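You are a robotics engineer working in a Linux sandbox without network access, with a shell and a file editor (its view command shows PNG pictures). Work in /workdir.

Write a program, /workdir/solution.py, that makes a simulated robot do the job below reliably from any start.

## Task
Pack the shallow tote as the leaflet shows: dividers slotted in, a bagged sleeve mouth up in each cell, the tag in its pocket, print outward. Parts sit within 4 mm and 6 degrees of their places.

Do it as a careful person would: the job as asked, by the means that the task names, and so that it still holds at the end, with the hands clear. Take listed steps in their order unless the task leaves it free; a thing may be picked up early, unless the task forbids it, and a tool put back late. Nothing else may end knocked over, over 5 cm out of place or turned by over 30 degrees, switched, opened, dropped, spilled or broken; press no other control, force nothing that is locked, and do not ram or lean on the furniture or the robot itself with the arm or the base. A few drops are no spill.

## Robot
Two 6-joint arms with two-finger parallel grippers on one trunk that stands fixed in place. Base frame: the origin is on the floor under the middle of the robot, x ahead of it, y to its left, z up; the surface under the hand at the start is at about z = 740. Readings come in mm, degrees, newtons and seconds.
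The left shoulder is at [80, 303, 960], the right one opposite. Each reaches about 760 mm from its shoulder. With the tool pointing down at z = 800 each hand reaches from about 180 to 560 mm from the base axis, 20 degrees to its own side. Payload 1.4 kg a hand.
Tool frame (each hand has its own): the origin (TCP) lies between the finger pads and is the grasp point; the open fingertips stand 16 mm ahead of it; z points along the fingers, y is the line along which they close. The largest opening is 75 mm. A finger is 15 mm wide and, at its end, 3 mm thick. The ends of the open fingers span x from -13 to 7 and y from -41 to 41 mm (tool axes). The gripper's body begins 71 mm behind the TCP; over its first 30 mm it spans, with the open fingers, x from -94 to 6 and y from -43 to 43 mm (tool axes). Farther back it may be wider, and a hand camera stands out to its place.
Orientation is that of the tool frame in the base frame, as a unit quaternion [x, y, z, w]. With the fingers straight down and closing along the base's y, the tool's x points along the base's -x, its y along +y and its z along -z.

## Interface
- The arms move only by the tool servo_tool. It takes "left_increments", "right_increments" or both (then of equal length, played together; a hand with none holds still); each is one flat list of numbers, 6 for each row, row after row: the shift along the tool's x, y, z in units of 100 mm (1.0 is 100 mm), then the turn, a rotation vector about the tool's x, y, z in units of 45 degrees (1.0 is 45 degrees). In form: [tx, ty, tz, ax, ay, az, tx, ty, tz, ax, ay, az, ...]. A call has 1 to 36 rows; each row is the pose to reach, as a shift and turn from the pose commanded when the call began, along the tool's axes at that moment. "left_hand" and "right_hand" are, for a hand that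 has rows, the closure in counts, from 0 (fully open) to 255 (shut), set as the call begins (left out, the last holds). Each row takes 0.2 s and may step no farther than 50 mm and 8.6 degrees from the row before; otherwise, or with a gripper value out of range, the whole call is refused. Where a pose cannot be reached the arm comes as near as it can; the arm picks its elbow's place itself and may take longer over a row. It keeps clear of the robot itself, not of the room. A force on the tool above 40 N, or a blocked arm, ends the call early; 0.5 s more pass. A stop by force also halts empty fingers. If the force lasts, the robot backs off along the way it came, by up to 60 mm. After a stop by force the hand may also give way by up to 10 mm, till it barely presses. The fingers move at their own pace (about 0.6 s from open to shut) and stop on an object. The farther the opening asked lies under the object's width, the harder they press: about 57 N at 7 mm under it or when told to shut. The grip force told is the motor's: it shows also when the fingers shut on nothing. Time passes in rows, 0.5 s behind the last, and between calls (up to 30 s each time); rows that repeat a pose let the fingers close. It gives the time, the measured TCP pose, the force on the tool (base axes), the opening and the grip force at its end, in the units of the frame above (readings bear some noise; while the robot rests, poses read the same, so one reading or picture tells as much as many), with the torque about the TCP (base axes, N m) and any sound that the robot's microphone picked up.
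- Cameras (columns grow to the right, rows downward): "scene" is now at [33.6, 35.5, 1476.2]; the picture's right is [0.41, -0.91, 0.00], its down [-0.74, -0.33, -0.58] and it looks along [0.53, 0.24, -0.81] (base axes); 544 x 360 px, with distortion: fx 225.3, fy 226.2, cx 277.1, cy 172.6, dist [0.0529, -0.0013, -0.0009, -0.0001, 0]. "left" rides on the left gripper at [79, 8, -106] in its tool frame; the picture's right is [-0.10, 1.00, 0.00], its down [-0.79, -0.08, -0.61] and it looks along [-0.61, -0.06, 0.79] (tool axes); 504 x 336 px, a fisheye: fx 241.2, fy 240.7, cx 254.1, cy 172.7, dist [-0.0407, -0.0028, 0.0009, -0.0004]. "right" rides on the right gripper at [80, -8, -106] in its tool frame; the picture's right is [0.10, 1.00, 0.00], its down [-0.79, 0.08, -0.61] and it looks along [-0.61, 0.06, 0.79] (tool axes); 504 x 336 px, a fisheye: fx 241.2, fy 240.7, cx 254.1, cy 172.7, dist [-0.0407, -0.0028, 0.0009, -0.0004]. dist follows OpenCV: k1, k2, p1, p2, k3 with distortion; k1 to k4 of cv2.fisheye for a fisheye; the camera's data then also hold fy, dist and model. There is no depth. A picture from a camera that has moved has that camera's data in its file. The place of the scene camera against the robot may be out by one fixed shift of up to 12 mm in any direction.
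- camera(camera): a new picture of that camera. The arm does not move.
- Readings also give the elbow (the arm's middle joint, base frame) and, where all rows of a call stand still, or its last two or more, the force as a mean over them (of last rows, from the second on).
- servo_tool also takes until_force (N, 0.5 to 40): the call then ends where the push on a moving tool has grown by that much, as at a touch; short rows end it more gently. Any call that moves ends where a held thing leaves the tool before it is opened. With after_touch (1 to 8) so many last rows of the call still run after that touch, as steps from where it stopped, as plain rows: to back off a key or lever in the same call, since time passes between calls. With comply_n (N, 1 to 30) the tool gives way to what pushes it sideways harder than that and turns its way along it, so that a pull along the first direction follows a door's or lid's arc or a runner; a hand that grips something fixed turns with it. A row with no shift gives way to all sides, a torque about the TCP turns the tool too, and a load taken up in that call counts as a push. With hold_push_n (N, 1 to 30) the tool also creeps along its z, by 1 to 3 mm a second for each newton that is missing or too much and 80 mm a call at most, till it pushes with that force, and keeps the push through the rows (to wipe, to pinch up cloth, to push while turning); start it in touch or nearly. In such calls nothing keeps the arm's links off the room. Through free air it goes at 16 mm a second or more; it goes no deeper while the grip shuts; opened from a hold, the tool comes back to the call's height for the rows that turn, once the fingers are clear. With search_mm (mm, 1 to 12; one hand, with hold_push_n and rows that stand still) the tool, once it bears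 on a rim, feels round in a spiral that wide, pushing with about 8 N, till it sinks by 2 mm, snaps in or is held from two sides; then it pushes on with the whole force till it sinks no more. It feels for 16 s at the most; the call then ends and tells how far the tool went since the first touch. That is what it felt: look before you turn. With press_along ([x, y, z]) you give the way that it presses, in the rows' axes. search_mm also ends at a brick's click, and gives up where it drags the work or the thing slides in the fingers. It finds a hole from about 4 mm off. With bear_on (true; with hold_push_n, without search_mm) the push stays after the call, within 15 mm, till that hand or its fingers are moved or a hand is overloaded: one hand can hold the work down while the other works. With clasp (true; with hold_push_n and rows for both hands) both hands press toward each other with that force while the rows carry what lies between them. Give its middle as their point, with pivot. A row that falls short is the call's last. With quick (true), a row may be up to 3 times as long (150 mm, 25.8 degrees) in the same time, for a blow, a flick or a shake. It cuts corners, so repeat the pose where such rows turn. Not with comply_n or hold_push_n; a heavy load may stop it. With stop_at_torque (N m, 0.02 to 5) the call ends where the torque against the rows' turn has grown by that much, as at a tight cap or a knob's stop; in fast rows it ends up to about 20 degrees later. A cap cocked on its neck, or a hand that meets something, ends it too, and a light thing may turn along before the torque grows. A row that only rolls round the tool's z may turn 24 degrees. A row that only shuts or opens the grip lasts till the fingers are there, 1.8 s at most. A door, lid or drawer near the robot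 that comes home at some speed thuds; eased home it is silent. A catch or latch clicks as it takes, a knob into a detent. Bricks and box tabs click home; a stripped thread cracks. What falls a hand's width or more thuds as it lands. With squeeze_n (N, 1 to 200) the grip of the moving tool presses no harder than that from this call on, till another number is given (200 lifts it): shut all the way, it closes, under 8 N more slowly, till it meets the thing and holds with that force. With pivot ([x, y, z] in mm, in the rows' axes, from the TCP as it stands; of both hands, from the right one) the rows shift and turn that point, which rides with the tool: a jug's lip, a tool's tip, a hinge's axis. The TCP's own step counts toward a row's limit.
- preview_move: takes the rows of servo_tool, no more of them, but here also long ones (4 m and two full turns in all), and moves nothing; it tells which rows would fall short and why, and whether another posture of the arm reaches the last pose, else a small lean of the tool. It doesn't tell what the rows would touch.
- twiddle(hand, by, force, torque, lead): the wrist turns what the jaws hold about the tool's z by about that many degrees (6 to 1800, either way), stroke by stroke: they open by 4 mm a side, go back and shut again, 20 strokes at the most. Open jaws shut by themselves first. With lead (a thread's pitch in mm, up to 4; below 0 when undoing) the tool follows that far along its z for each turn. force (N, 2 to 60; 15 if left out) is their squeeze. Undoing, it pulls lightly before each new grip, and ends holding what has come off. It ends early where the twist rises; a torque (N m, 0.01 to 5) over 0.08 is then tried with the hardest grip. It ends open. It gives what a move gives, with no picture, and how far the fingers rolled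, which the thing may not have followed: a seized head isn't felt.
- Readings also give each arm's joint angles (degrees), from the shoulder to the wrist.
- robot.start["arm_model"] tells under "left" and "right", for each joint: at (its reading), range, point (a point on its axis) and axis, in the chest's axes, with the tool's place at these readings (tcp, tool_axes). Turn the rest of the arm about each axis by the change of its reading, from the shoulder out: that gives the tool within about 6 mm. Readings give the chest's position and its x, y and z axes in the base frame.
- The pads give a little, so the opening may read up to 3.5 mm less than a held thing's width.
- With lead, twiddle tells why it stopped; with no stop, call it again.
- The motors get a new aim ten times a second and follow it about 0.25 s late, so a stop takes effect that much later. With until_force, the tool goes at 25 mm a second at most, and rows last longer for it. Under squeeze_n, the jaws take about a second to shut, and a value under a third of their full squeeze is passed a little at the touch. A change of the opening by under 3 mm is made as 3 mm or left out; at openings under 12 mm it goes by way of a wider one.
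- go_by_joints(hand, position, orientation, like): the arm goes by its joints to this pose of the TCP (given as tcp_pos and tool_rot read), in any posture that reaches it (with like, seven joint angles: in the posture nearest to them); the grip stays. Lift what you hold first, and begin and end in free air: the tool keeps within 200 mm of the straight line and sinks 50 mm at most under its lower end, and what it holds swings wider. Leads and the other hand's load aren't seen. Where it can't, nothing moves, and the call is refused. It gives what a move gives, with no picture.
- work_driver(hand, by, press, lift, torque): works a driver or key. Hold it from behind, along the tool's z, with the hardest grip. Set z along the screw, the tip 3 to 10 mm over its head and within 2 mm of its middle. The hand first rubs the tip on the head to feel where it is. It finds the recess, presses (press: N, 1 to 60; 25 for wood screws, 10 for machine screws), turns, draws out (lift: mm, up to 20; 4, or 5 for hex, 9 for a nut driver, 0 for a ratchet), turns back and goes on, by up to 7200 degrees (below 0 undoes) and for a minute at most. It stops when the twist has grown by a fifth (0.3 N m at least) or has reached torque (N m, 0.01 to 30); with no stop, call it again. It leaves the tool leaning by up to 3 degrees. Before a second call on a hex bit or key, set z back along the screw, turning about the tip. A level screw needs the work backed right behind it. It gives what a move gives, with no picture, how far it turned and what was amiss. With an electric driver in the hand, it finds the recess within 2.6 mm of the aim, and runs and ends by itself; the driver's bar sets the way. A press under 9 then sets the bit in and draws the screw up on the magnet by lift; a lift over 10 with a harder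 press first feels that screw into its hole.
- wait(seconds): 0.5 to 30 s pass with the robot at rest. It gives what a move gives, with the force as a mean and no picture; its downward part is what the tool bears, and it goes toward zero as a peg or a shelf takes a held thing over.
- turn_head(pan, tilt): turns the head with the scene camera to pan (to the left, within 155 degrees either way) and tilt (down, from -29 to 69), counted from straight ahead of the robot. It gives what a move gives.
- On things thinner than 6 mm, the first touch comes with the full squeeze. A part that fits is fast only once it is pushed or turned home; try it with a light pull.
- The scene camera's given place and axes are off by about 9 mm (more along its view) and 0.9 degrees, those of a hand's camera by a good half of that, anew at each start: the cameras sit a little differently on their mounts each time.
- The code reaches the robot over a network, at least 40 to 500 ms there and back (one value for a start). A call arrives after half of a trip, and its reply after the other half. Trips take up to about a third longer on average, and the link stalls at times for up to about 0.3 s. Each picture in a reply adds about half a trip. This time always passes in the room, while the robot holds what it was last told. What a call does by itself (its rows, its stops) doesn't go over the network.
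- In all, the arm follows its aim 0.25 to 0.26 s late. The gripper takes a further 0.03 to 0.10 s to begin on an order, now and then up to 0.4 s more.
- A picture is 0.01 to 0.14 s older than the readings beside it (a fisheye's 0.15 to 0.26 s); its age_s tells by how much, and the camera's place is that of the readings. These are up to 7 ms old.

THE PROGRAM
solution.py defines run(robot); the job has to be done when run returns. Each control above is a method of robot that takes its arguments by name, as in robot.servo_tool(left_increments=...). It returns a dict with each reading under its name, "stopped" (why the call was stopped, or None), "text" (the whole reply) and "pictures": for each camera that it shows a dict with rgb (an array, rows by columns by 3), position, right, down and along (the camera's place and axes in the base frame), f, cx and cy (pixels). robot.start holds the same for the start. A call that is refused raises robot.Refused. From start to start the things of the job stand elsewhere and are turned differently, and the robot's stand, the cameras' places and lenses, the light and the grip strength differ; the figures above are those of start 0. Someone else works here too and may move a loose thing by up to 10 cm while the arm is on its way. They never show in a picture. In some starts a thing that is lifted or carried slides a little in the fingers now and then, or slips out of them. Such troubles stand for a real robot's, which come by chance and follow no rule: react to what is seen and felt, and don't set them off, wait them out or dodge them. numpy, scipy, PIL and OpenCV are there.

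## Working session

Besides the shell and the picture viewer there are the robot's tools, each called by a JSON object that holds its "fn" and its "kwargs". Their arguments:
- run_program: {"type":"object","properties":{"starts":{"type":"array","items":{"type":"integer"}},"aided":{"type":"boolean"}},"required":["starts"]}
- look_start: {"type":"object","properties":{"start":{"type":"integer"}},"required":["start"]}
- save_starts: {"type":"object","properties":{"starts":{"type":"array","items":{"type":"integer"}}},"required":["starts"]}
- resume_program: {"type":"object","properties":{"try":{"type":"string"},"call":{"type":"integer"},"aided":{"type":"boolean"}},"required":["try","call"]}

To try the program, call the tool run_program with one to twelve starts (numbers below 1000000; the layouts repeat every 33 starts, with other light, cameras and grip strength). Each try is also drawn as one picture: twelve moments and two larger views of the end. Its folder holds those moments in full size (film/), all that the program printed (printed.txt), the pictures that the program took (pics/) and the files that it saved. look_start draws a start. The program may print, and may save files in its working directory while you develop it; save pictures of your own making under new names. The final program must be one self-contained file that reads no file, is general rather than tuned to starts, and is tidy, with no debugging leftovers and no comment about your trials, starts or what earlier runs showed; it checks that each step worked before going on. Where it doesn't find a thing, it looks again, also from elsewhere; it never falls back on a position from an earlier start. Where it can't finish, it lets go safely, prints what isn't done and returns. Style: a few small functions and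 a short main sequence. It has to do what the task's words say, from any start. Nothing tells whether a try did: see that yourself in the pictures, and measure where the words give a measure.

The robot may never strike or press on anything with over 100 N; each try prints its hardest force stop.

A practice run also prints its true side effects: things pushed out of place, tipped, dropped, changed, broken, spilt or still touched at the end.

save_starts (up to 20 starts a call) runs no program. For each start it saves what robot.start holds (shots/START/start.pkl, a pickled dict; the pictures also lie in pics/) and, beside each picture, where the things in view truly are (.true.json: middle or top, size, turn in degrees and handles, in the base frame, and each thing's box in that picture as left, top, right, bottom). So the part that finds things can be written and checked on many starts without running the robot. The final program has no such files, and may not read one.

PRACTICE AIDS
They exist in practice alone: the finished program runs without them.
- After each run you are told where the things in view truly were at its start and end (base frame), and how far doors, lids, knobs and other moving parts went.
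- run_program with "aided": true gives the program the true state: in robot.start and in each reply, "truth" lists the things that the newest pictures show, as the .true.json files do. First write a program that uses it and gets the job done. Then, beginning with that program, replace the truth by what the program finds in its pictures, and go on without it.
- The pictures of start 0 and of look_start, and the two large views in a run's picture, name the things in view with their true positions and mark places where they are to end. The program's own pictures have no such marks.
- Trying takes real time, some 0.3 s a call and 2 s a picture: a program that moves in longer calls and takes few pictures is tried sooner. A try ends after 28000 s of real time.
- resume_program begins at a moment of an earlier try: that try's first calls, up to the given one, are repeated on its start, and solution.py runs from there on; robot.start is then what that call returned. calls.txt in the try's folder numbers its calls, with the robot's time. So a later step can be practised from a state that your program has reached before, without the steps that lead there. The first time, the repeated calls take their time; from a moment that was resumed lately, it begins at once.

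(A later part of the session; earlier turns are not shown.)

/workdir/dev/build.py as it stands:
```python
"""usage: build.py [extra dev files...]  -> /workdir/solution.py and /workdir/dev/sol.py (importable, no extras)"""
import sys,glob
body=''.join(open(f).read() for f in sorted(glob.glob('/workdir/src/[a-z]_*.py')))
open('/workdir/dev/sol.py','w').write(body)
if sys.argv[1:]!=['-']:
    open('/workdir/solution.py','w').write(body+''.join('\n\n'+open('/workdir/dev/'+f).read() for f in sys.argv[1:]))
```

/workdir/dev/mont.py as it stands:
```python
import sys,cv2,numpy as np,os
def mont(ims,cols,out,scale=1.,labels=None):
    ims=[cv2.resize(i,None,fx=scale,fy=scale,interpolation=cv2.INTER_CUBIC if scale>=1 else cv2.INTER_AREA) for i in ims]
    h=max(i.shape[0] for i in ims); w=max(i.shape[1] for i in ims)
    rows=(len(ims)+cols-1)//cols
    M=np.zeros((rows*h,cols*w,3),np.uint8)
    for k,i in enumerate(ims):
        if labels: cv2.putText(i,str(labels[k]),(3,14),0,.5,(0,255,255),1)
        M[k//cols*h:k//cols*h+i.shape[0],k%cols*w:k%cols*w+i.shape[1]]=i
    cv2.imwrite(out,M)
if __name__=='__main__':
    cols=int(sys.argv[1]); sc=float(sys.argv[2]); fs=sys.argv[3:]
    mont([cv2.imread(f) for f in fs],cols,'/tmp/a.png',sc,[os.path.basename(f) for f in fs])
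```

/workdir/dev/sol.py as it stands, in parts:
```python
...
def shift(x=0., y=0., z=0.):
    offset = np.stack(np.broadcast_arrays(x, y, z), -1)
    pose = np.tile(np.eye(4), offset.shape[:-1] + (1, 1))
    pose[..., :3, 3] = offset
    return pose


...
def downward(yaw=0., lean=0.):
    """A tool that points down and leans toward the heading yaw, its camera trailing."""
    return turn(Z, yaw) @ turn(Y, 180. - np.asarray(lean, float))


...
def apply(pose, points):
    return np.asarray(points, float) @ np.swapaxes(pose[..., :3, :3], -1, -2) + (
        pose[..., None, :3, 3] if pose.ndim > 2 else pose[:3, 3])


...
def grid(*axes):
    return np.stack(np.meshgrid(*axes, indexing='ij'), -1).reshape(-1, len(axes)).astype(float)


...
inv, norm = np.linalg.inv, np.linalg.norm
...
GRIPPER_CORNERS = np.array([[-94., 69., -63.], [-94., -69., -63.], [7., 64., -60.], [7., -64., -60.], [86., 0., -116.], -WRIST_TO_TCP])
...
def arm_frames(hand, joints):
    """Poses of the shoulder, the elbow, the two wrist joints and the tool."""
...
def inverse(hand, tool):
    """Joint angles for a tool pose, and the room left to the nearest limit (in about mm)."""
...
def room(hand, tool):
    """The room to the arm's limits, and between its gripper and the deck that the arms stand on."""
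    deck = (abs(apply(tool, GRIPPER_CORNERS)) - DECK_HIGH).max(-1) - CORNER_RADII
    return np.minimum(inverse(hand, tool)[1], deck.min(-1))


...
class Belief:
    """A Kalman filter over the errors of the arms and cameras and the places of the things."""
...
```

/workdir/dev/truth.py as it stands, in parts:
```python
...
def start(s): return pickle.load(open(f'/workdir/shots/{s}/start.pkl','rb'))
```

{"fn": "run_program", "kwargs": {"starts": [136,141], "aided": true}}

```text
start 136: the program ran to its end; ended at 1142 s after 515 calls; force stops 0; side effects: none; picture: runs/042_start136/film.png
truly, at the start (base frame, mm): shallow blue tote middle [408.0, 139.0, 770.0], turned -93.0 degrees; long divider middle [378.0, -92.0, 768.0], turned 14.0 degrees; cross divider middle [437.0, -127.0, 768.0], turned 14.0 degrees; cross divider middle [449.0, -173.0, 768.0], turned 14.0 degrees; cross divider middle [460.0, -220.0, 768.0], turned 14.0 degrees; green tote tag middle [291.0, -223.0, 783.0], turned -76.0 degrees; small bagged sleeve middle [250.0, 561.0, 755.0], turned -89.0 degrees; small bagged sleeve middle [455.0, 579.0, 755.0], turned 121.0 degrees; small bagged sleeve middle [373.0, 476.0, 755.0], turned 156.0 degrees; small bagged sleeve middle [251.0, 120.0, 755.0], turned -98.0 degrees; small bagged sleeve middle [552.0, 489.0, 755.0], turned -134.0 degrees; small bagged sleeve middle [297.0, 377.0, 755.0], turned -58.0 degrees; small bagged sleeve middle [464.0, 370.0, 755.0], turned 141.0 degrees; small bagged sleeve middle [551.0, 348.0, 755.0], turned -102.0 degrees; divider stand middle [392.0, -162.0, 753.0], turned -76.0 degrees
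truly, at the end (base frame, mm): shallow blue tote middle [402.0, 171.0, 770.0], turned -85.0 degrees; long divider middle [406.0, 171.0, 764.0], turned -85.0 degrees; cross divider middle [406.0, 171.0, 764.0], turned 5.0 degrees; cross divider middle [400.0, 240.0, 764.0], turned 5.0 degrees; cross divider middle [411.0, 102.0, 764.0], turned 5.0 degrees; green tote tag middle [291.0, -223.0, 783.0], turned -76.0 degrees; small bagged sleeve middle [359.0, 202.0, 759.0], turned 141.0 degrees; small bagged sleeve middle [454.0, 140.0, 759.0], turned 21.0 degrees; small bagged sleeve middle [354.0, 270.0, 759.0], turned 42.0 degrees; small bagged sleeve middle [365.0, 134.0, 759.0], turned 163.0 degrees; small bagged sleeve middle [441.0, 279.0, 759.0], turned 142.0 degrees; small bagged sleeve middle [370.0, 64.0, 759.0], turned -5.0 degrees; small bagged sleeve middle [459.0, 72.0, 759.0], turned 42.0 degrees; small bagged sleeve middle [448.0, 210.0, 759.0], turned -172.0 degrees; yellow grease tin middle [315.0, -695.0, 755.0], turned -100.0 degrees; blue bearing box middle [270.0, -790.0, 751.0], turned -84.0 degrees
Setback: the sleeve's seat is out of reach.
t686 step 12 take_flat the stand is not where it was
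Setback: the stand is not where it was.
t726 step 12 take_flat the stand is not where it was
Setback: the stand is not where it was.
t766 step 12 take_flat the stand is not where it was
Setback: the stand is not where it was.
t806 step 12 take_flat the stand is not where it was
Setback: the stand is not where it was.
t846 step 12 take_flat the stand is not where it was
Setback: the stand is not where it was.
t886 step 12 take_flat the stand is not where it was
Setback: the stand is not where it was.
t926 step 12 take_flat the stand is not where it was
Setback: the stand is not where it was.
t966 step 12 take_flat the stand is not where it was
Setback: the stand is not where it was.
t1006 step 12 take_flat the stand is not where it was
Setback: the stand is not where it was.
t1046 step 12 take_flat the stand is not where it was
Setback: the stand is not where it was.
t1087 step 12 take_flat the stand is not where it was
Setback: the stand is not where it was.
t1126 step 12 take_flat the stand is not where it was
Setback: the stand is not where it was.
Stopped: there were too many setbacks in one step.
Not in place: tag
errors 0.3 0.3 0.1 1.2 0.3 0.8 1.1 0.5 1.8 0.4 1.0 0.7 385.7
calls 515 shots 207 clock 1141.0 real 896

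start 141: the program ran to its end; ended at 1718 s after 839 calls; force stops 0; side effects: none; picture: runs/042_start141/film.png
truly, at the start (base frame, mm): shallow blue tote middle [411.0, -116.0, 770.0], turned -93.0 degrees; long divider middle [413.0, -316.0, 768.0], turned 2.0 degrees; cross divider middle [465.0, -362.0, 768.0], turned 2.0 degrees; cross divider middle [466.0, -410.0, 768.0], turned 2.0 degrees; cross divider middle [468.0, -458.0, 768.0], turned 2.0 degrees; green tote tag middle [302.0, -427.0, 783.0], turned -88.0 degrees; small bagged sleeve middle [446.0, 437.0, 755.0], turned 46.0 degrees; small bagged sleeve middle [232.0, 15.0, 755.0], turned 171.0 degrees; small bagged sleeve middle [275.0, 240.0, 755.0], turned 71.0 degrees; small bagged sleeve middle [366.0, 123.0, 755.0], turned -157.0 degrees; small bagged sleeve middle [357.0, 279.0, 755.0], turned 127.0 degrees; small bagged sleeve middle [469.0, 276.0, 755.0], turned 176.0 degrees; small bagged sleeve middle [540.0, 89.0, 755.0], turned 72.0 degrees; small bagged sleeve middle [258.0, 93.0, 755.0], turned -69.0 degrees; divider stand middle [413.0, -388.0, 753.0], turned -88.0 degrees; tote leaflet middle [728.0, -141.0, 873.0], turned -89.0 degrees
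truly, at the end (base frame, mm): shallow blue tote middle [392.0, -43.0, 770.0], turned -135.0 degrees; long divider middle [394.0, -45.0, 764.0], turned 45.0 degrees; cross divider middle [394.0, -45.0, 764.0], turned -45.0 degrees; cross divider middle [443.0, 3.0, 764.0], turned -45.0 degrees; cross divider middle [346.0, -94.0, 764.0], turned -45.0 degrees; green tote tag middle [302.0, -427.0, 783.0], turned -88.0 degrees; small bagged sleeve middle [451.0, -54.0, 759.0], turned -74.0 degrees; small bagged sleeve middle [214.0, 29.0, 755.0], turned 138.0 degrees; small bagged sleeve middle [338.0, -39.0, 759.0], turned -5.0 degrees; small bagged sleeve middle [352.0, -151.0, 759.0], turned 116.0 degrees; small bagged sleeve middle [436.0, 58.0, 759.0], turned -7.0 degrees; small bagged sleeve middle [400.0, -101.0, 759.0], turned 83.0 degrees; small bagged sleeve middle [499.0, -5.0, 759.0], turned -18.0 degrees; small bagged sleeve middle [386.0, 10.0, 759.0], turned -85.0 degrees; divider stand middle [413.0, -388.0, 753.0], turned -88.0 degrees
et_in_cell what the left hand held has slipped out
Setback: what the left hand held has slipped out.
t380 inspect 3 views: up 0.41 inv 0.35 lying 0.25 (rev 0.21) -> (array([467, 276, 755]), 0) truth [463.0, 274.0, 755.0] 0
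Setback: no sleeve is within reach.
t681 inspect 3 views: up 0.40 inv 0.32 lying 0.27 (rev 0.23) -> (array([234, 32, 755]), 0) truth [226.0, 37.0, 755.0] 0
Setback: no sleeve is within reach.
t802 inspect 3 views: up 0.41 inv 0.32 lying 0.29 (rev 0.21) -> (array([232, 35, 755]), 0) truth [225.0, 37.0, 755.0] 0
t868 step 11 set_down what the right hand held has slipped out
Setback: what the right hand held has slipped out.
t896 inspect 3 views: up 0.45 inv 0.37 lying 0.28 (rev 0.26) -> (array([226, 22, 755]), 0) truth [219.0, 26.0, 755.0] 0
Setback: no sleeve is within reach.
t1013 inspect 3 views: up 0.40 inv 0.30 lying 0.30 (rev 0.21) -> (array([232, 33, 755]), 0) truth [225.0, 37.0, 755.0] 0
Setback: no sleeve is within reach.
t1131 inspect 3 views: up 0.41 inv 0.31 lying 0.29 (rev 0.23) -> (array([233, 34, 755]), 0) truth [225.0, 38.0, 755.0] 0
Setback: no sleeve is within reach.
t1249 inspect 3 views: up 0.40 inv 0.32 lying 0.27 (rev 0.24) -> (array([230, 33, 755]), 0) truth [224.0, 36.0, 755.0] 0
Setback: no sleeve is within reach.
t1366 inspect 3 views: up 0.40 inv 0.32 lying 0.27 (rev 0.22) -> (array([232, 34, 755]), 0) truth [225.0, 37.0, 755.0] 0
Setback: no sleeve is within reach.
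t1484 inspect 3 views: up 0.42 inv 0.32 lying 0.31 (rev 0.22) -> (array([234, 34, 755]), 0) truth [226.0, 38.0, 755.0] 0
Setback: no sleeve is within reach.
t1605 inspect 3 views: up 0.41 inv 0.35 lying 0.28 (rev 0.20) -> (array([232, 32, 755]), 0) truth [224.0, 36.0, 755.0] 0
t1672 step 11 set_down what the right hand held has slipped out
Setback: what the right hand held has slipped out.
t1694 step 11 recover the left arm stopped: row 7 (row 7: the arm would meet the robot's body; short by 18.0 mm and 1.0 degrees)
Setback: the left arm stopped: row 7 (row 7: the arm would meet the robot's body; short by 18.0 mm and 1.0 degrees).
t1712 step 11 recover the left arm stopped: row 7 (row 7: the arm would meet the robot's body; short by 15.0 mm and 1.0 degrees)
Setback: the left arm stopped: row 7 (row 7: the arm would meet the robot's body; short by 15.0 mm and 1.0 degrees).
Stopped: there were too many setbacks in one step.
Not in place: sleeve, tag
errors 1.2 1.2 0.6 0.6 1.5 1.1 2.0 0.8 1.5 1.8 1.0 68.6 453.9
calls 839 shots 244 clock 1717.5 real 1333
```

```bash
cd /workdir; grep -E " stand (ok|FAIL)" runs/042_start136/log.txt | cut -c1-130 | head -24; echo; awk '/t56[0-9]\]|t5[7-9][0-9]\]|t6[0-9][0-9]\]/' runs/042_start141/log.txt | cut -c1-130 | head -90
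```

```text
[4 t12] f4 s stand ok 553 0.84/0.73 [-1.4 -0.8 0.8 -0.1 0.1 0.2] m0.2 [374 -164.8 12.9]
[9 t29] f7 l stand ok 327 0.83/0.76 [6.3 -3.5 18.1 -1 0.1 0.2] m2.1 [385.4 -168.9 12.4]
[38 t81] f40 r stand ok 246 0.78/0.76 [1.5 3 -0.7 0.1 0.1 0] m1.7 [389.6 -164.2 13.3]
[68 t148] f75 s stand ok 321 0.72/0.67 [-0.2 0.8 0.6 -0.1 0 -0.1] m0.4 [393.2 -162.3 13.5]
[93 t207] f84 r stand ok 195 0.73/0.73 [-0.4 -2.2 -1.1 -0.1 0.2 -0.3] m1.5 [393.2 -163.2 13.4]
[123 t266] f121 r stand ok 117 0.67/0.62 [-1.9 -1.8 -1.4 -0.2 0.3 0] m1.6 [393.4 -163.9 13.4]
[314 t612] f297 s stand ok 250 0.92/0.88 [-0.4 0.5 0.6 -0.1 0 0] m0.6 [393.3 -164.2 13.3]
[316 t614] f299 s stand ok 247 0.91/0.86 [-0.1 0.1 0.4 -0.1 0 0] m0.4 [393.2 -164 13.3]
[347 t686] f331 r stand FAIL W(111) 114 0.62/0.16 [0.9 0.6 -1.3 -0.3 -0.2 0.1] m0.8 [393.2 -163.7 13.3]
[351 t702] f333 s stand ok 247 0.91/0.86 [0 0.1 0.3 0 0 0] m0.3 [393.2 -163.6 13.3]
[362 t726] f350 r stand FAIL W(112) 110 0.59/0.11 [0.8 -0.1 -1.6 -0.2 -0.2 0.2] m0.9 [393.2 -163.4 13.3]
[366 t742] f352 s stand ok 247 0.91/0.86 [-0.1 0.1 0.2 0 0 0] m0.3 [393.1 -163.3 13.3]
[377 t766] f369 r stand FAIL W(112) 111 0.60/0.12 [0.8 0.2 -1.6 -0.2 -0.2 0.2] m0.7 [393.1 -163.2 13.4]
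[381 t782] f371 s stand ok 247 0.91/0.86 [0 0.1 0.2 0 0 0] m0.2 [393.1 -163.2 13.4]
[392 t806] f388 r stand FAIL W(112) 115 0.63/0.15 [0.9 0.1 -1.7 -0.3 -0.2 0] m0.6 [393.1 -163.1 13.4]
[396 t822] f390 s stand ok 248 0.92/0.86 [-0.1 0 0.1 0 0 0] m0.2 [393 -163.1 13.4]
[407 t846] f407 r stand FAIL W(115) 114 0.62/0.11 [0.8 -0.9 -1.7 -0.2 -0.2 0] m0.5 [393 -163.1 13.4]
[411 t862] f409 s stand ok 248 0.92/0.86 [0 0.1 0.1 0 0 0] m0.2 [393 -163 13.4]
[422 t886] f426 r stand FAIL W(111) 112 0.61/0.12 [0.6 -0.7 -1.7 -0.1 -0.2 0.1] m0.4 [393 -163 13.4]
[426 t902] f428 s stand ok 248 0.92/0.86 [0 0 0.1 0 0 0] m0.2 [393 -162.9 13.4]
[437 t926] f445 r stand FAIL W(118) 120 0.65/0.19 [0.6 0 -1.8 -0.3 -0.2 0] m0.3 [393 -162.9 13.4]
[441 t942] f447 s stand ok 245 0.90/0.84 [-0.1 0 0.1 0 0 0] m0.1 [392.9 -162.9 13.4]
[452 t966] f464 r stand FAIL W(122) 122 0.66/0.17 [0.7 0.1 -1.6 -0.2 -0.2 0] m0.3 [392.9 -162.9 13.4]
[456 t982] f466 s stand ok 246 0.91/0.85 [0 0 0.1 0 0 0] m0.1 [392.9 -162.8 13.4]

[298 t560] mv l 4 [345 -39 775] miss [-0.7 0.8 1.5] [0.2 0 0.1] room 70 w 46.8 
[299 t560] f286 l tote ok 29 1.00/1.00 [0.9 1 0.8 0.2 -0.1 -0.1] m1.0 [400.6 -46.6 224.8]
[299 t560] f287 l tote ok 38 1.00/1.00 [-0.1 -0.3 0 0 0 0] m0.8 [400.6 -46.4 224.7]
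[300 t562] grip left 58.0 58.0
[301 t565] mv l 7 [345 -39 831] miss [2.4 -2.2 -0.5] [-0.9 0 0] room 70 w 58.0 c
[301 t565] == check_seated step 10
[302 t565] f288 l tote ok 44 1.00/1.00 [1.7 0.8 0.7 0.1 -0.2 -0.1] m1.1 [400.5 -46.7 224.8]
[302 t565] f289 l tote ok 55 1.00/1.00 [0 -0.1 0.2 0 0 0] m0.7 [400.4 -46.6 224.8]
[302 t565] f290 l part ok 110 0.69/0.68 [0.2 0.3 -0.1 0 0 0] m0.2 seat [0.1 0.3 -0.1 0 0 0] err [-1 1 0] tilt 0/0
[302 t565] == take_sleeve step 11
[303 t567] grip right 70.0 69.8
[305 t576] mv l 34 [135 580 990] miss [1.6 -0.1 -5.9] [1.1 0 -0.1] room 48 w 58.0 
[306 t583] mv r 28 [230 18 832] miss [-0.7 1.1 3.5] [-0.3 -0.3 0.1] room 11 w 69.8 
[307 t583] f291 r tote ok 104 1.00/1.00 [0.4 1.2 0.1 0 -0.1 0.1] m1.1 [400.8 -46.7 224.9]
[307 t583] f292 r tote ok 83 1.00/1.00 [0.1 0.2 -0.2 -0.2 0 0] m1.6 [401 -46.9 224.9]
[307 t583] f293 r part ok 77 0.48/0.42 [1.2 -9.3 0.4 0 0.1 0] m1.2 at [238.5 14.4 770.4] err [7 -1 0] tilt 0/0
[308 t586] mv r 6 [239 14 794] miss [0.4 1.3 2] [-0.4 -0.4 0.2] room 20 w 69.8 
[309 t586] f294 r part ok 82 0.51/0.48 [0.1 -0.9 0.5 -0.1 0 -0.1] m0.8 at [238.7 14.4 770.6] err [7 -1 1] tilt 0/0
[310 t588] mv r 3 [239 14 773] miss [0.6 0.2 1.7] [0 0.4 -0.1] room 29 w 69.8 
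[311 t590] grip right 0.0 47.1
[311 t590] == set_down step 11
[312 t592] mv r 6 [231 36 804] miss [-0.6 -0.2 -6.6] [-0.1 -0.3 0] room 10 w 47.1 
[313 t594] mv r 4 [231 36 771] miss [0.5 0.1 3.6] [-0.1 -0.2 0.1] room 19 w 47.1 c
[314 t595] grip right 58.0 58.0
[315 t598] mv r 6 [232 36 819] miss [0.2 -0.8 1.1] [0.1 0.3 -0.3] room 20 w 58.0 c
[315 t598] == take_sleeve step 11
[316 t599] grip right 70.0 70.1
[317 t601] mv r 5 [231 35 832] miss [-0.3 -2 3] [0.1 0.6 0.1] room 10 w 70.1 
[318 t601] f295 r tote ok 57 1.00/1.00 [-0.4 -0.4 0 -0.1 0.1 0] m0.4 [401 -46.7 224.9]
[318 t601] f296 r tote ok 66 0.93/0.88 [0.6 -0.4 0.3 -0.1 -0.1 0.1] m1.4 [400.9 -46.9 224.9]
[318 t601] f297 r part ok 76 0.47/0.43 [-0.2 -0.5 0.7 0 0.1 0] m0.5 at [231.4 34.5 770.6] err [6 -1 1] tilt 0/0
[319 t604] mv r 5 [231 34 795] miss [0.7 1.6 2.7] [0.1 -0.3 0] room 19 w 70.1 
[320 t604] f298 r part ok 93 0.58/0.49 [0.2 0.9 0.3 0.1 0 0.1] m0.9 at [231.2 34.5 770.7] err [6 -1 1] tilt 0/0
[321 t607] mv r 4 [231 34 773] miss [0.6 0.8 0.5] [-0.1 -0.1 0.1] room 19 w 70.1 
[322 t608] grip right 0.0 47.1
[322 t608] == set_down step 11
[323 t611] mv r 6 [231 36 802] miss [-1.8 -1.5 -5.6] [-0.1 -0.1 -0.1] room 10 w 47.1 
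[324 t613] mv r 4 [231 36 769] miss [-1.4 -0.2 8.3] [0 0.1 -0.1] room 18 w 47.1 c
[325 t614] grip right 58.0 58.0
[326 t616] mv r 6 [231 37 821] miss [0.5 0.7 1.5] [0 -0.2 -0.1] room 19 w 58.0 c
[326 t616] == take_sleeve step 11
[327 t618] grip right 70.0 70.1
[328 t620] mv r 5 [231 35 832] miss [-2.4 -1.7 1.7] [0.1 0.5 0] room 10 w 70.1 
[329 t620] f299 r tote ok 57 0.98/0.95 [-0.2 -0.1 0.1 -0.1 0.1 -0.1] m0.4 [400.9 -46.8 224.9]
[329 t620] f300 r tote ok 69 0.96/0.93 [0.2 -0.1 0 -0.1 -0.1 0.1] m1.3 [400.9 -46.9 224.9]
[329 t620] f301 r part ok 78 0.49/0.39 [-4.2 1.1 -0.3 0 0 0] m0.6 at [228.1 31.7 769.8] err [5 -3 0] tilt 0/0
[330 t623] mv r 5 [228 32 794] miss [1.6 0.2 -0.3] [0.1 0 0] room 16 w 70.1 
[331 t623] f302 r part ok 94 0.58/0.43 [3.6 -0.4 1.3 0 -0.5 0] m2.9 at [228.3 32 769.8] err [5 -3 0] tilt 0/0
[332 t625] mv r 3 [228 32 772] miss [1.5 2.4 4.2] [0 -0.4 0] room 16 w 70.1 
[333 t626] mv r 1 [228 32 772] miss [0.7 1.1 -0.1] [0.1 -0.2 -0.1] room 16 w 70.1 
[334 t628] grip right 0.0 47.1
[334 t628] == set_down step 11
[335 t631] mv r 6 [232 36 802] miss [0.2 -1.3 -4.1] [0 -0.2 -0.2] room 10 w 47.1 
[336 t633] mv r 4 [232 36 769] miss [1.5 2.5 3.2] [0 -0.5 -0.2] room 19 w 47.1 c
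[337 t634] grip right 58.0 58.0
[338 t636] mv r 6 [233 39 817] miss [0.7 0.4 1.4] [0 0 -0.2] room 21 w 58.0 c
[338 t636] == take_sleeve step 11
[339 t638] grip right 70.0 70.1
[340 t640] mv r 5 [231 35 832] miss [0.4 -0.3 3.4] [0.1 0.3 -0.1] room 10 w 70.1 
[341 t640] f303 r tote ok 59 1.00/1.00 [0.3 0.3 -0.1 0 0 -0.1] m0.3 [401 -46.8 224.9]
[341 t640] f304 r tote ok 65 0.93/0.90 [0.2 -0.2 0 -0.1 -0.1 0.1] m1.1 [401 -46.9 224.9]
[341 t640] f305 r part ok 65 0.40/0.32 [5.1 -0.6 0.4 0 0.1 0] m0.7 at [233.9 39.1 770.4] err [7 -1 0] tilt 0/0
[342 t643] mv r 6 [234 39 794] miss [0.8 1.9 2.8] [-0.2 -0.2 0] room 19 w 70.1 
[343 t643] f306 r part ok 98 0.61/0.49 [0.1 -0.2 0.3 0 0.1 0] m0.4 at [233.9 39.1 770.5] err [7 -1 0] tilt 0/0
[344 t645] mv r 4 [234 39 772] miss [0.1 1.1 0.4] [-0.2 -0.1 0] room 22 w 70.1 
[345 t647] grip right 0.0 47.1
[345 t647] == set_down step 11
[346 t650] mv r 6 [231 35 801] miss [-0.2 -1.1 -6.9] [0 -0.1 0] room 10 w 47.1 
[347 t652] mv r 4 [231 35 768] miss [0.8 1.3 3.7] [0 -0.4 0] room 19 w 47.1 c
[348 t653] grip right 58.0 58.0
[349 t655] mv r 6 [232 36 817] miss [-0.1 0.1 1] [0 -0.3 -0.2] room 20 w 58.0 c
[349 t655] == recover step 11
[349 t655] == survey step 11
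[350 t662] mv r 30 [135 -580 990] miss [-0.8 -0.7 2.1] [0.2 0 -0.1] room 11 w 58.0 
[352 t664] f307 s tote ok 176 0.99/0.99 [2.7 3.9 0.1 0 0 -0.1] m0.4 [401.3 -46.1 224.9]
[352 t664] f308 s stand ok 226 0.83/0.77 [0.1 0 0 0 0 0] m0.1 [416 -386.9 2]
[352 t664] == inspect [234 38 755]
[353 t671] mv l 26 [228 78 856] miss [-0.6 0.1 0.5] [-0.4 -0.4 -0.2] room 36 w 58.0 
[355 t675] mv l 8 [204 64 856] miss [0.4 -1.9 -1.7] [0.1 -0.1 0.2] room 30 w 58.0 
[357 t681] mv l 17 [265 63 856] miss [0.1 0.1 0.2] [0.1 0 -0.1] room 22 w 58.0 
[358 t681] inspect 3 views: up 0.40 inv 0.32 lying 0.27 (rev 0.23) -> (array([234, 32, 755]), 0) truth [226.0, 37.0, 755.0] 0
[358 t681] == take_sleeve step 11
[359 t684] grip right 70.0 70.1
[361 t693] mv l 35 [135 580 990] miss [-0.5 -0.3 -1.8] [0.2 0.1 0.3] room 23 w 58.0 
```

```bash
cd /workdir; tail -32 runs/042_start141/log.txt | cut -c1-190; cat dev/probe2.py | head -50; cat dev/fits.py
```

```text
[818 t1665] mv r 5 [231 36 795] miss [0.6 0.8 2.3] [-0.1 0.2 0] room 18 w 70.4 
[819 t1665] f462 r part ok 92 0.57/0.48 [0.6 0.3 -0.4 0 0 0] m0.6 at [231.4 36.6 770.2] err [6 0 0] tilt 0/0
[820 t1667] mv r 4 [231 37 772] miss [1 1.7 2.7] [0 -0.3 -0.1] room 19 w 70.4 
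[821 t1669] mv r 1 [231 37 772] miss [0.6 0.3 0.5] [0 -0.1 -0.1] room 19 w 70.4 
[822 t1670] grip right 0.0 47.1
[822 t1670] == set_down step 11
[823 t1672] REPLY servo_tool stopped in row 5 (right hand): the held thing left the tool; the commanded pose is now the measured one | clock: 1672.4 left_tcp_pos: [1 {}
[823 t1672] mv r 6 [231 35 802] miss [-9.3 -17.3 67.9] [0.1 0.1 -0.1] room 11 w 0.0 
[823 t1672] !! set_down what the right hand held has slipped out
[823 t1672] == recover step 11
[823 t1672] == survey step 11
[824 t1679] mv r 27 [135 -580 990] miss [-0.4 -1.2 -2.6] [-0.2 0.5 -0.1] room 11 w 0.0 
[826 t1680] f463 s tote ok 175 0.99/0.99 [2.5 3.9 0 0 0 0] m0.4 [401 -46.5 225]
[826 t1680] f464 s stand ok 225 0.83/0.76 [0.1 0 0 0 0 0] m0.1 [416.2 -387.4 2.1]
[826 t1680] == find_stray step 11
[826 t1680] == survey step 11
[828 t1683] f465 s tote ok 174 0.98/0.98 [2.5 3.9 0 0 0 0] m0.4 [401 -46.5 225]
[828 t1683] f466 s stand ok 228 0.84/0.78 [0 0 0 0 0 0] m0.1 [416.2 -387.4 2.1]
[828 t1683] == inspect [222 30 755]
[829 t1690] mv l 26 [216 70 856] miss [0.4 1.7 -1.1] [0.2 0.2 -0.1] room 36 w 58.0 
[831 t1694] mv l 7 [197 61 856] miss [-0.5 -0.7 17] [-0.1 -0.7 0] room 30 w 58.0 
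[831 t1694] !! recover the left arm stopped: row 7 (row 7: the arm would meet the robot's body; short by 18.0 mm and 1.0 degrees)
[831 t1694] == recover step 11
[831 t1694] == survey step 11
[832 t1699] mv l 22 [135 580 990] miss [0.6 0.3 -0.7] [-0.1 -0.3 0.1] room 33 w 58.0 
[834 t1701] f467 s tote ok 175 0.99/0.99 [2.5 3.9 0 0 0 0] m0.4 [401 -46.5 225]
[834 t1701] f468 s stand ok 223 0.82/0.75 [-0.1 0 0 0 0 0] m0.0 [416.1 -387.4 2.1]
[834 t1701] == inspect [222 30 755]
[835 t1708] mv l 26 [216 70 856] miss [-1 1.1 0.4] [0.2 0.5 0] room 36 w 58.0 
[837 t1712] mv l 7 [197 61 856] miss [-0.2 -1.1 15] [0 -0.5 0.1] room 30 w 58.0 
[837 t1712] !! recover the left arm stopped: row 7 (row 7: the arm would meet the robot's body; short by 15.0 mm and 1.0 degrees)
[838 t1718] mv l 22 [135 580 990] miss [-2.6 -0.7 -0.3] [0 -0.1 -0.1] room 34 w 58.0 
import pickle, re
def run(robot):
    rng=np.random.default_rng(0); out=[]; start=tool_reading(robot.start,'right')
    while len(out)<260:
        y=rng.uniform(-330,160); z=rng.choice([765.,790.,830.])
        R=turn(Z,rng.uniform(-60,100))@turn(Y,180.-rng.uniform(0,55))@turn(Z,rng.uniform(-180,180))
        poses=np.array([shift(x,y,z)@R for x in np.arange(400.,190.,-7.)])
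        ok=np.minimum.accumulate(inverse('right',poses)[1])>5
        poses=poses[ok]
        if len(poses)<8 or room('right',poses)[0]<30 or room('right',poses)[-1]>45: continue
        rows=untwist(inv(start)@poses)/np.repeat([100.,45.],3)
        try: t=robot.preview_move(right_increments=rows.ravel().tolist())['text']
        except robot.Refused as e: t='refused '+str(e)
        out.append((poses,t))
    pickle.dump(out,open('probe.pkl','wb'))
"""usage: fits.py run cols scale[:crop] fit numbers... -> /tmp/a.png (fits on the same picture are joined with +)"""
import sys,pickle,glob; sys.path.insert(0,'/workdir/dev')
import sol,cv2,numpy as np
from sol import *
from mont import mont
def load(run,k):
    f=pickle.load(open(f'{run}/fit{k:03d}.pkl','rb'))
    if f['n']: cam,pic,tr=pickle.load(open(f"{run}/shot{f['n']:03d}.pkl",'rb'))
    else:
        import json; cam=f['name']; pic=json.load(open(f'{run}/pics/000_{cam}.json')); pic['rgb']=cv2.imread(f'{run}/pics/000_{cam}.png')[...,::-1]; tr=None
    sh=Shot(cam,pic); sh.clear=np.unpackbits(f['clear'])[:sh.clear.size].reshape(sh.clear.shape).astype(np.float32)
    return f,sh,tr
def draw(run,ks,scale,crop=0):
    im=None
    for k in ks:
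        f,sh,_=load(run,k)
        if im is None: im=cv2.resize((sh.rgb[...,::-1]*(.7+.3*sh.clear[...,None])).astype(np.uint8),None,fx=scale,fy=scale,interpolation=cv2.INTER_CUBIC)
        px=(sh.project(apply(f['pose']@twist(f['fit'][0]),f['edges'][:,:3]))+.5)*scale-.5
        for u,v in px:
            if 0<=u<im.shape[1]-1 and 0<=v<im.shape[0]-1: cv2.circle(im,(int(round(u)),int(round(v))),1 if scale>=2 else 0,(0,0,255) if f['ok'] else (255,0,255),-1)
    if crop:
        u,v=np.clip(np.median(px,0),0,im.shape[1::-1]).astype(int); im=cv2.copyMakeBorder(im,crop,crop,crop,crop,0)[v:v+2*crop,u:u+2*crop].copy()
    return im
def find(run): return run if '/' in run else glob.glob(f'/workdir/runs/*{run}')[-1]
if __name__=='__main__':
    run=find(sys.argv[1]); sc,*crop=sys.argv[3].split(':')
    mont([draw(run,[int(k) for k in a.split('+')],float(sc),int(crop[0]) if crop else 0) for a in sys.argv[4:]],int(sys.argv[2]),'/tmp/a.png',1,sys.argv[4:])
```

```bash
cd /workdir; python dev/build.py -; python - <<'E'
import sys,pickle; sys.path.insert(0,'dev')
from sol import *; import truth
np.set_printoptions(precision=0,suppress=True,linewidth=200)
b=Belief(truth.start(9)); hand='left'
heading, angle, distance = grid(np.arange(0., 360., 10.), (25., 35., 45.), (225., 270., 320.)).T
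sight = downward(heading, angle)[:, :3, Z]
eyes = np.array([222,30,755.]) - distance[:, None] * sight
tools = shift(*eyes.T) @ downward(heading, angle - 18.) @ shift(*-b.mount[hand][:3, 3])
for goal in ([197,61,856],[216,70,856]):
    i=norm(tools[:,:3,3]-goal,axis=1).argmin(); t=tools[i]; print(heading[i],angle[i],distance[i],t[:3,3],room(hand,t),inverse(hand,t)[0]); print(apply(t,GRIPPER_CORNERS)); print('tips',apply(t,[[0,41,16],[0,-41,16]])); print([f[:3,3] for f in arm_frames(hand,inverse(hand,t)[0])])
E
python dev/fits.py runs/042_start136 2 1.6 331 333
```

```text
300.0 45.0 225.0 [196.  61. 856.] 30.12008712705915 [-60.  -6. 142.  18.   0.   0.]
[[ 284.   48.  955.]
 [ 164.  -21.  955.]
 [ 235.  122.  906.]
 [ 124.   58.  906.]
 [ 132.  173.  920.]
 [ 178.   93. 1024.]]
tips [[235.  75. 842.]
 [164.  34. 842.]]
[array([ 70., 283., 960.]), array([  55.,  308., 1222.]), array([ 161.,  122., 1090.]), array([ 178.,   93., 1024.]), array([196.,  61., 856.])]
270.0 45.0 225.0 [215.  70. 856.] 35.23573518558891 [-51.  -3. 138.  23. -16. -36.]
[[ 284.   15.  955.]
 [ 146.   15.  955.]
 [ 279.  103.  906.]
 [ 151.  103.  906.]
 [ 215.  199.  920.]
 [ 215.  106. 1024.]]
tips [[256.  63. 842.]
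 [174.  63. 842.]]
[array([ 73., 284., 960.]), array([  63.,  296., 1224.]), array([ 198.,  128., 1093.]), array([ 215.,  106., 1024.]), array([215.,  70., 856.])]
```

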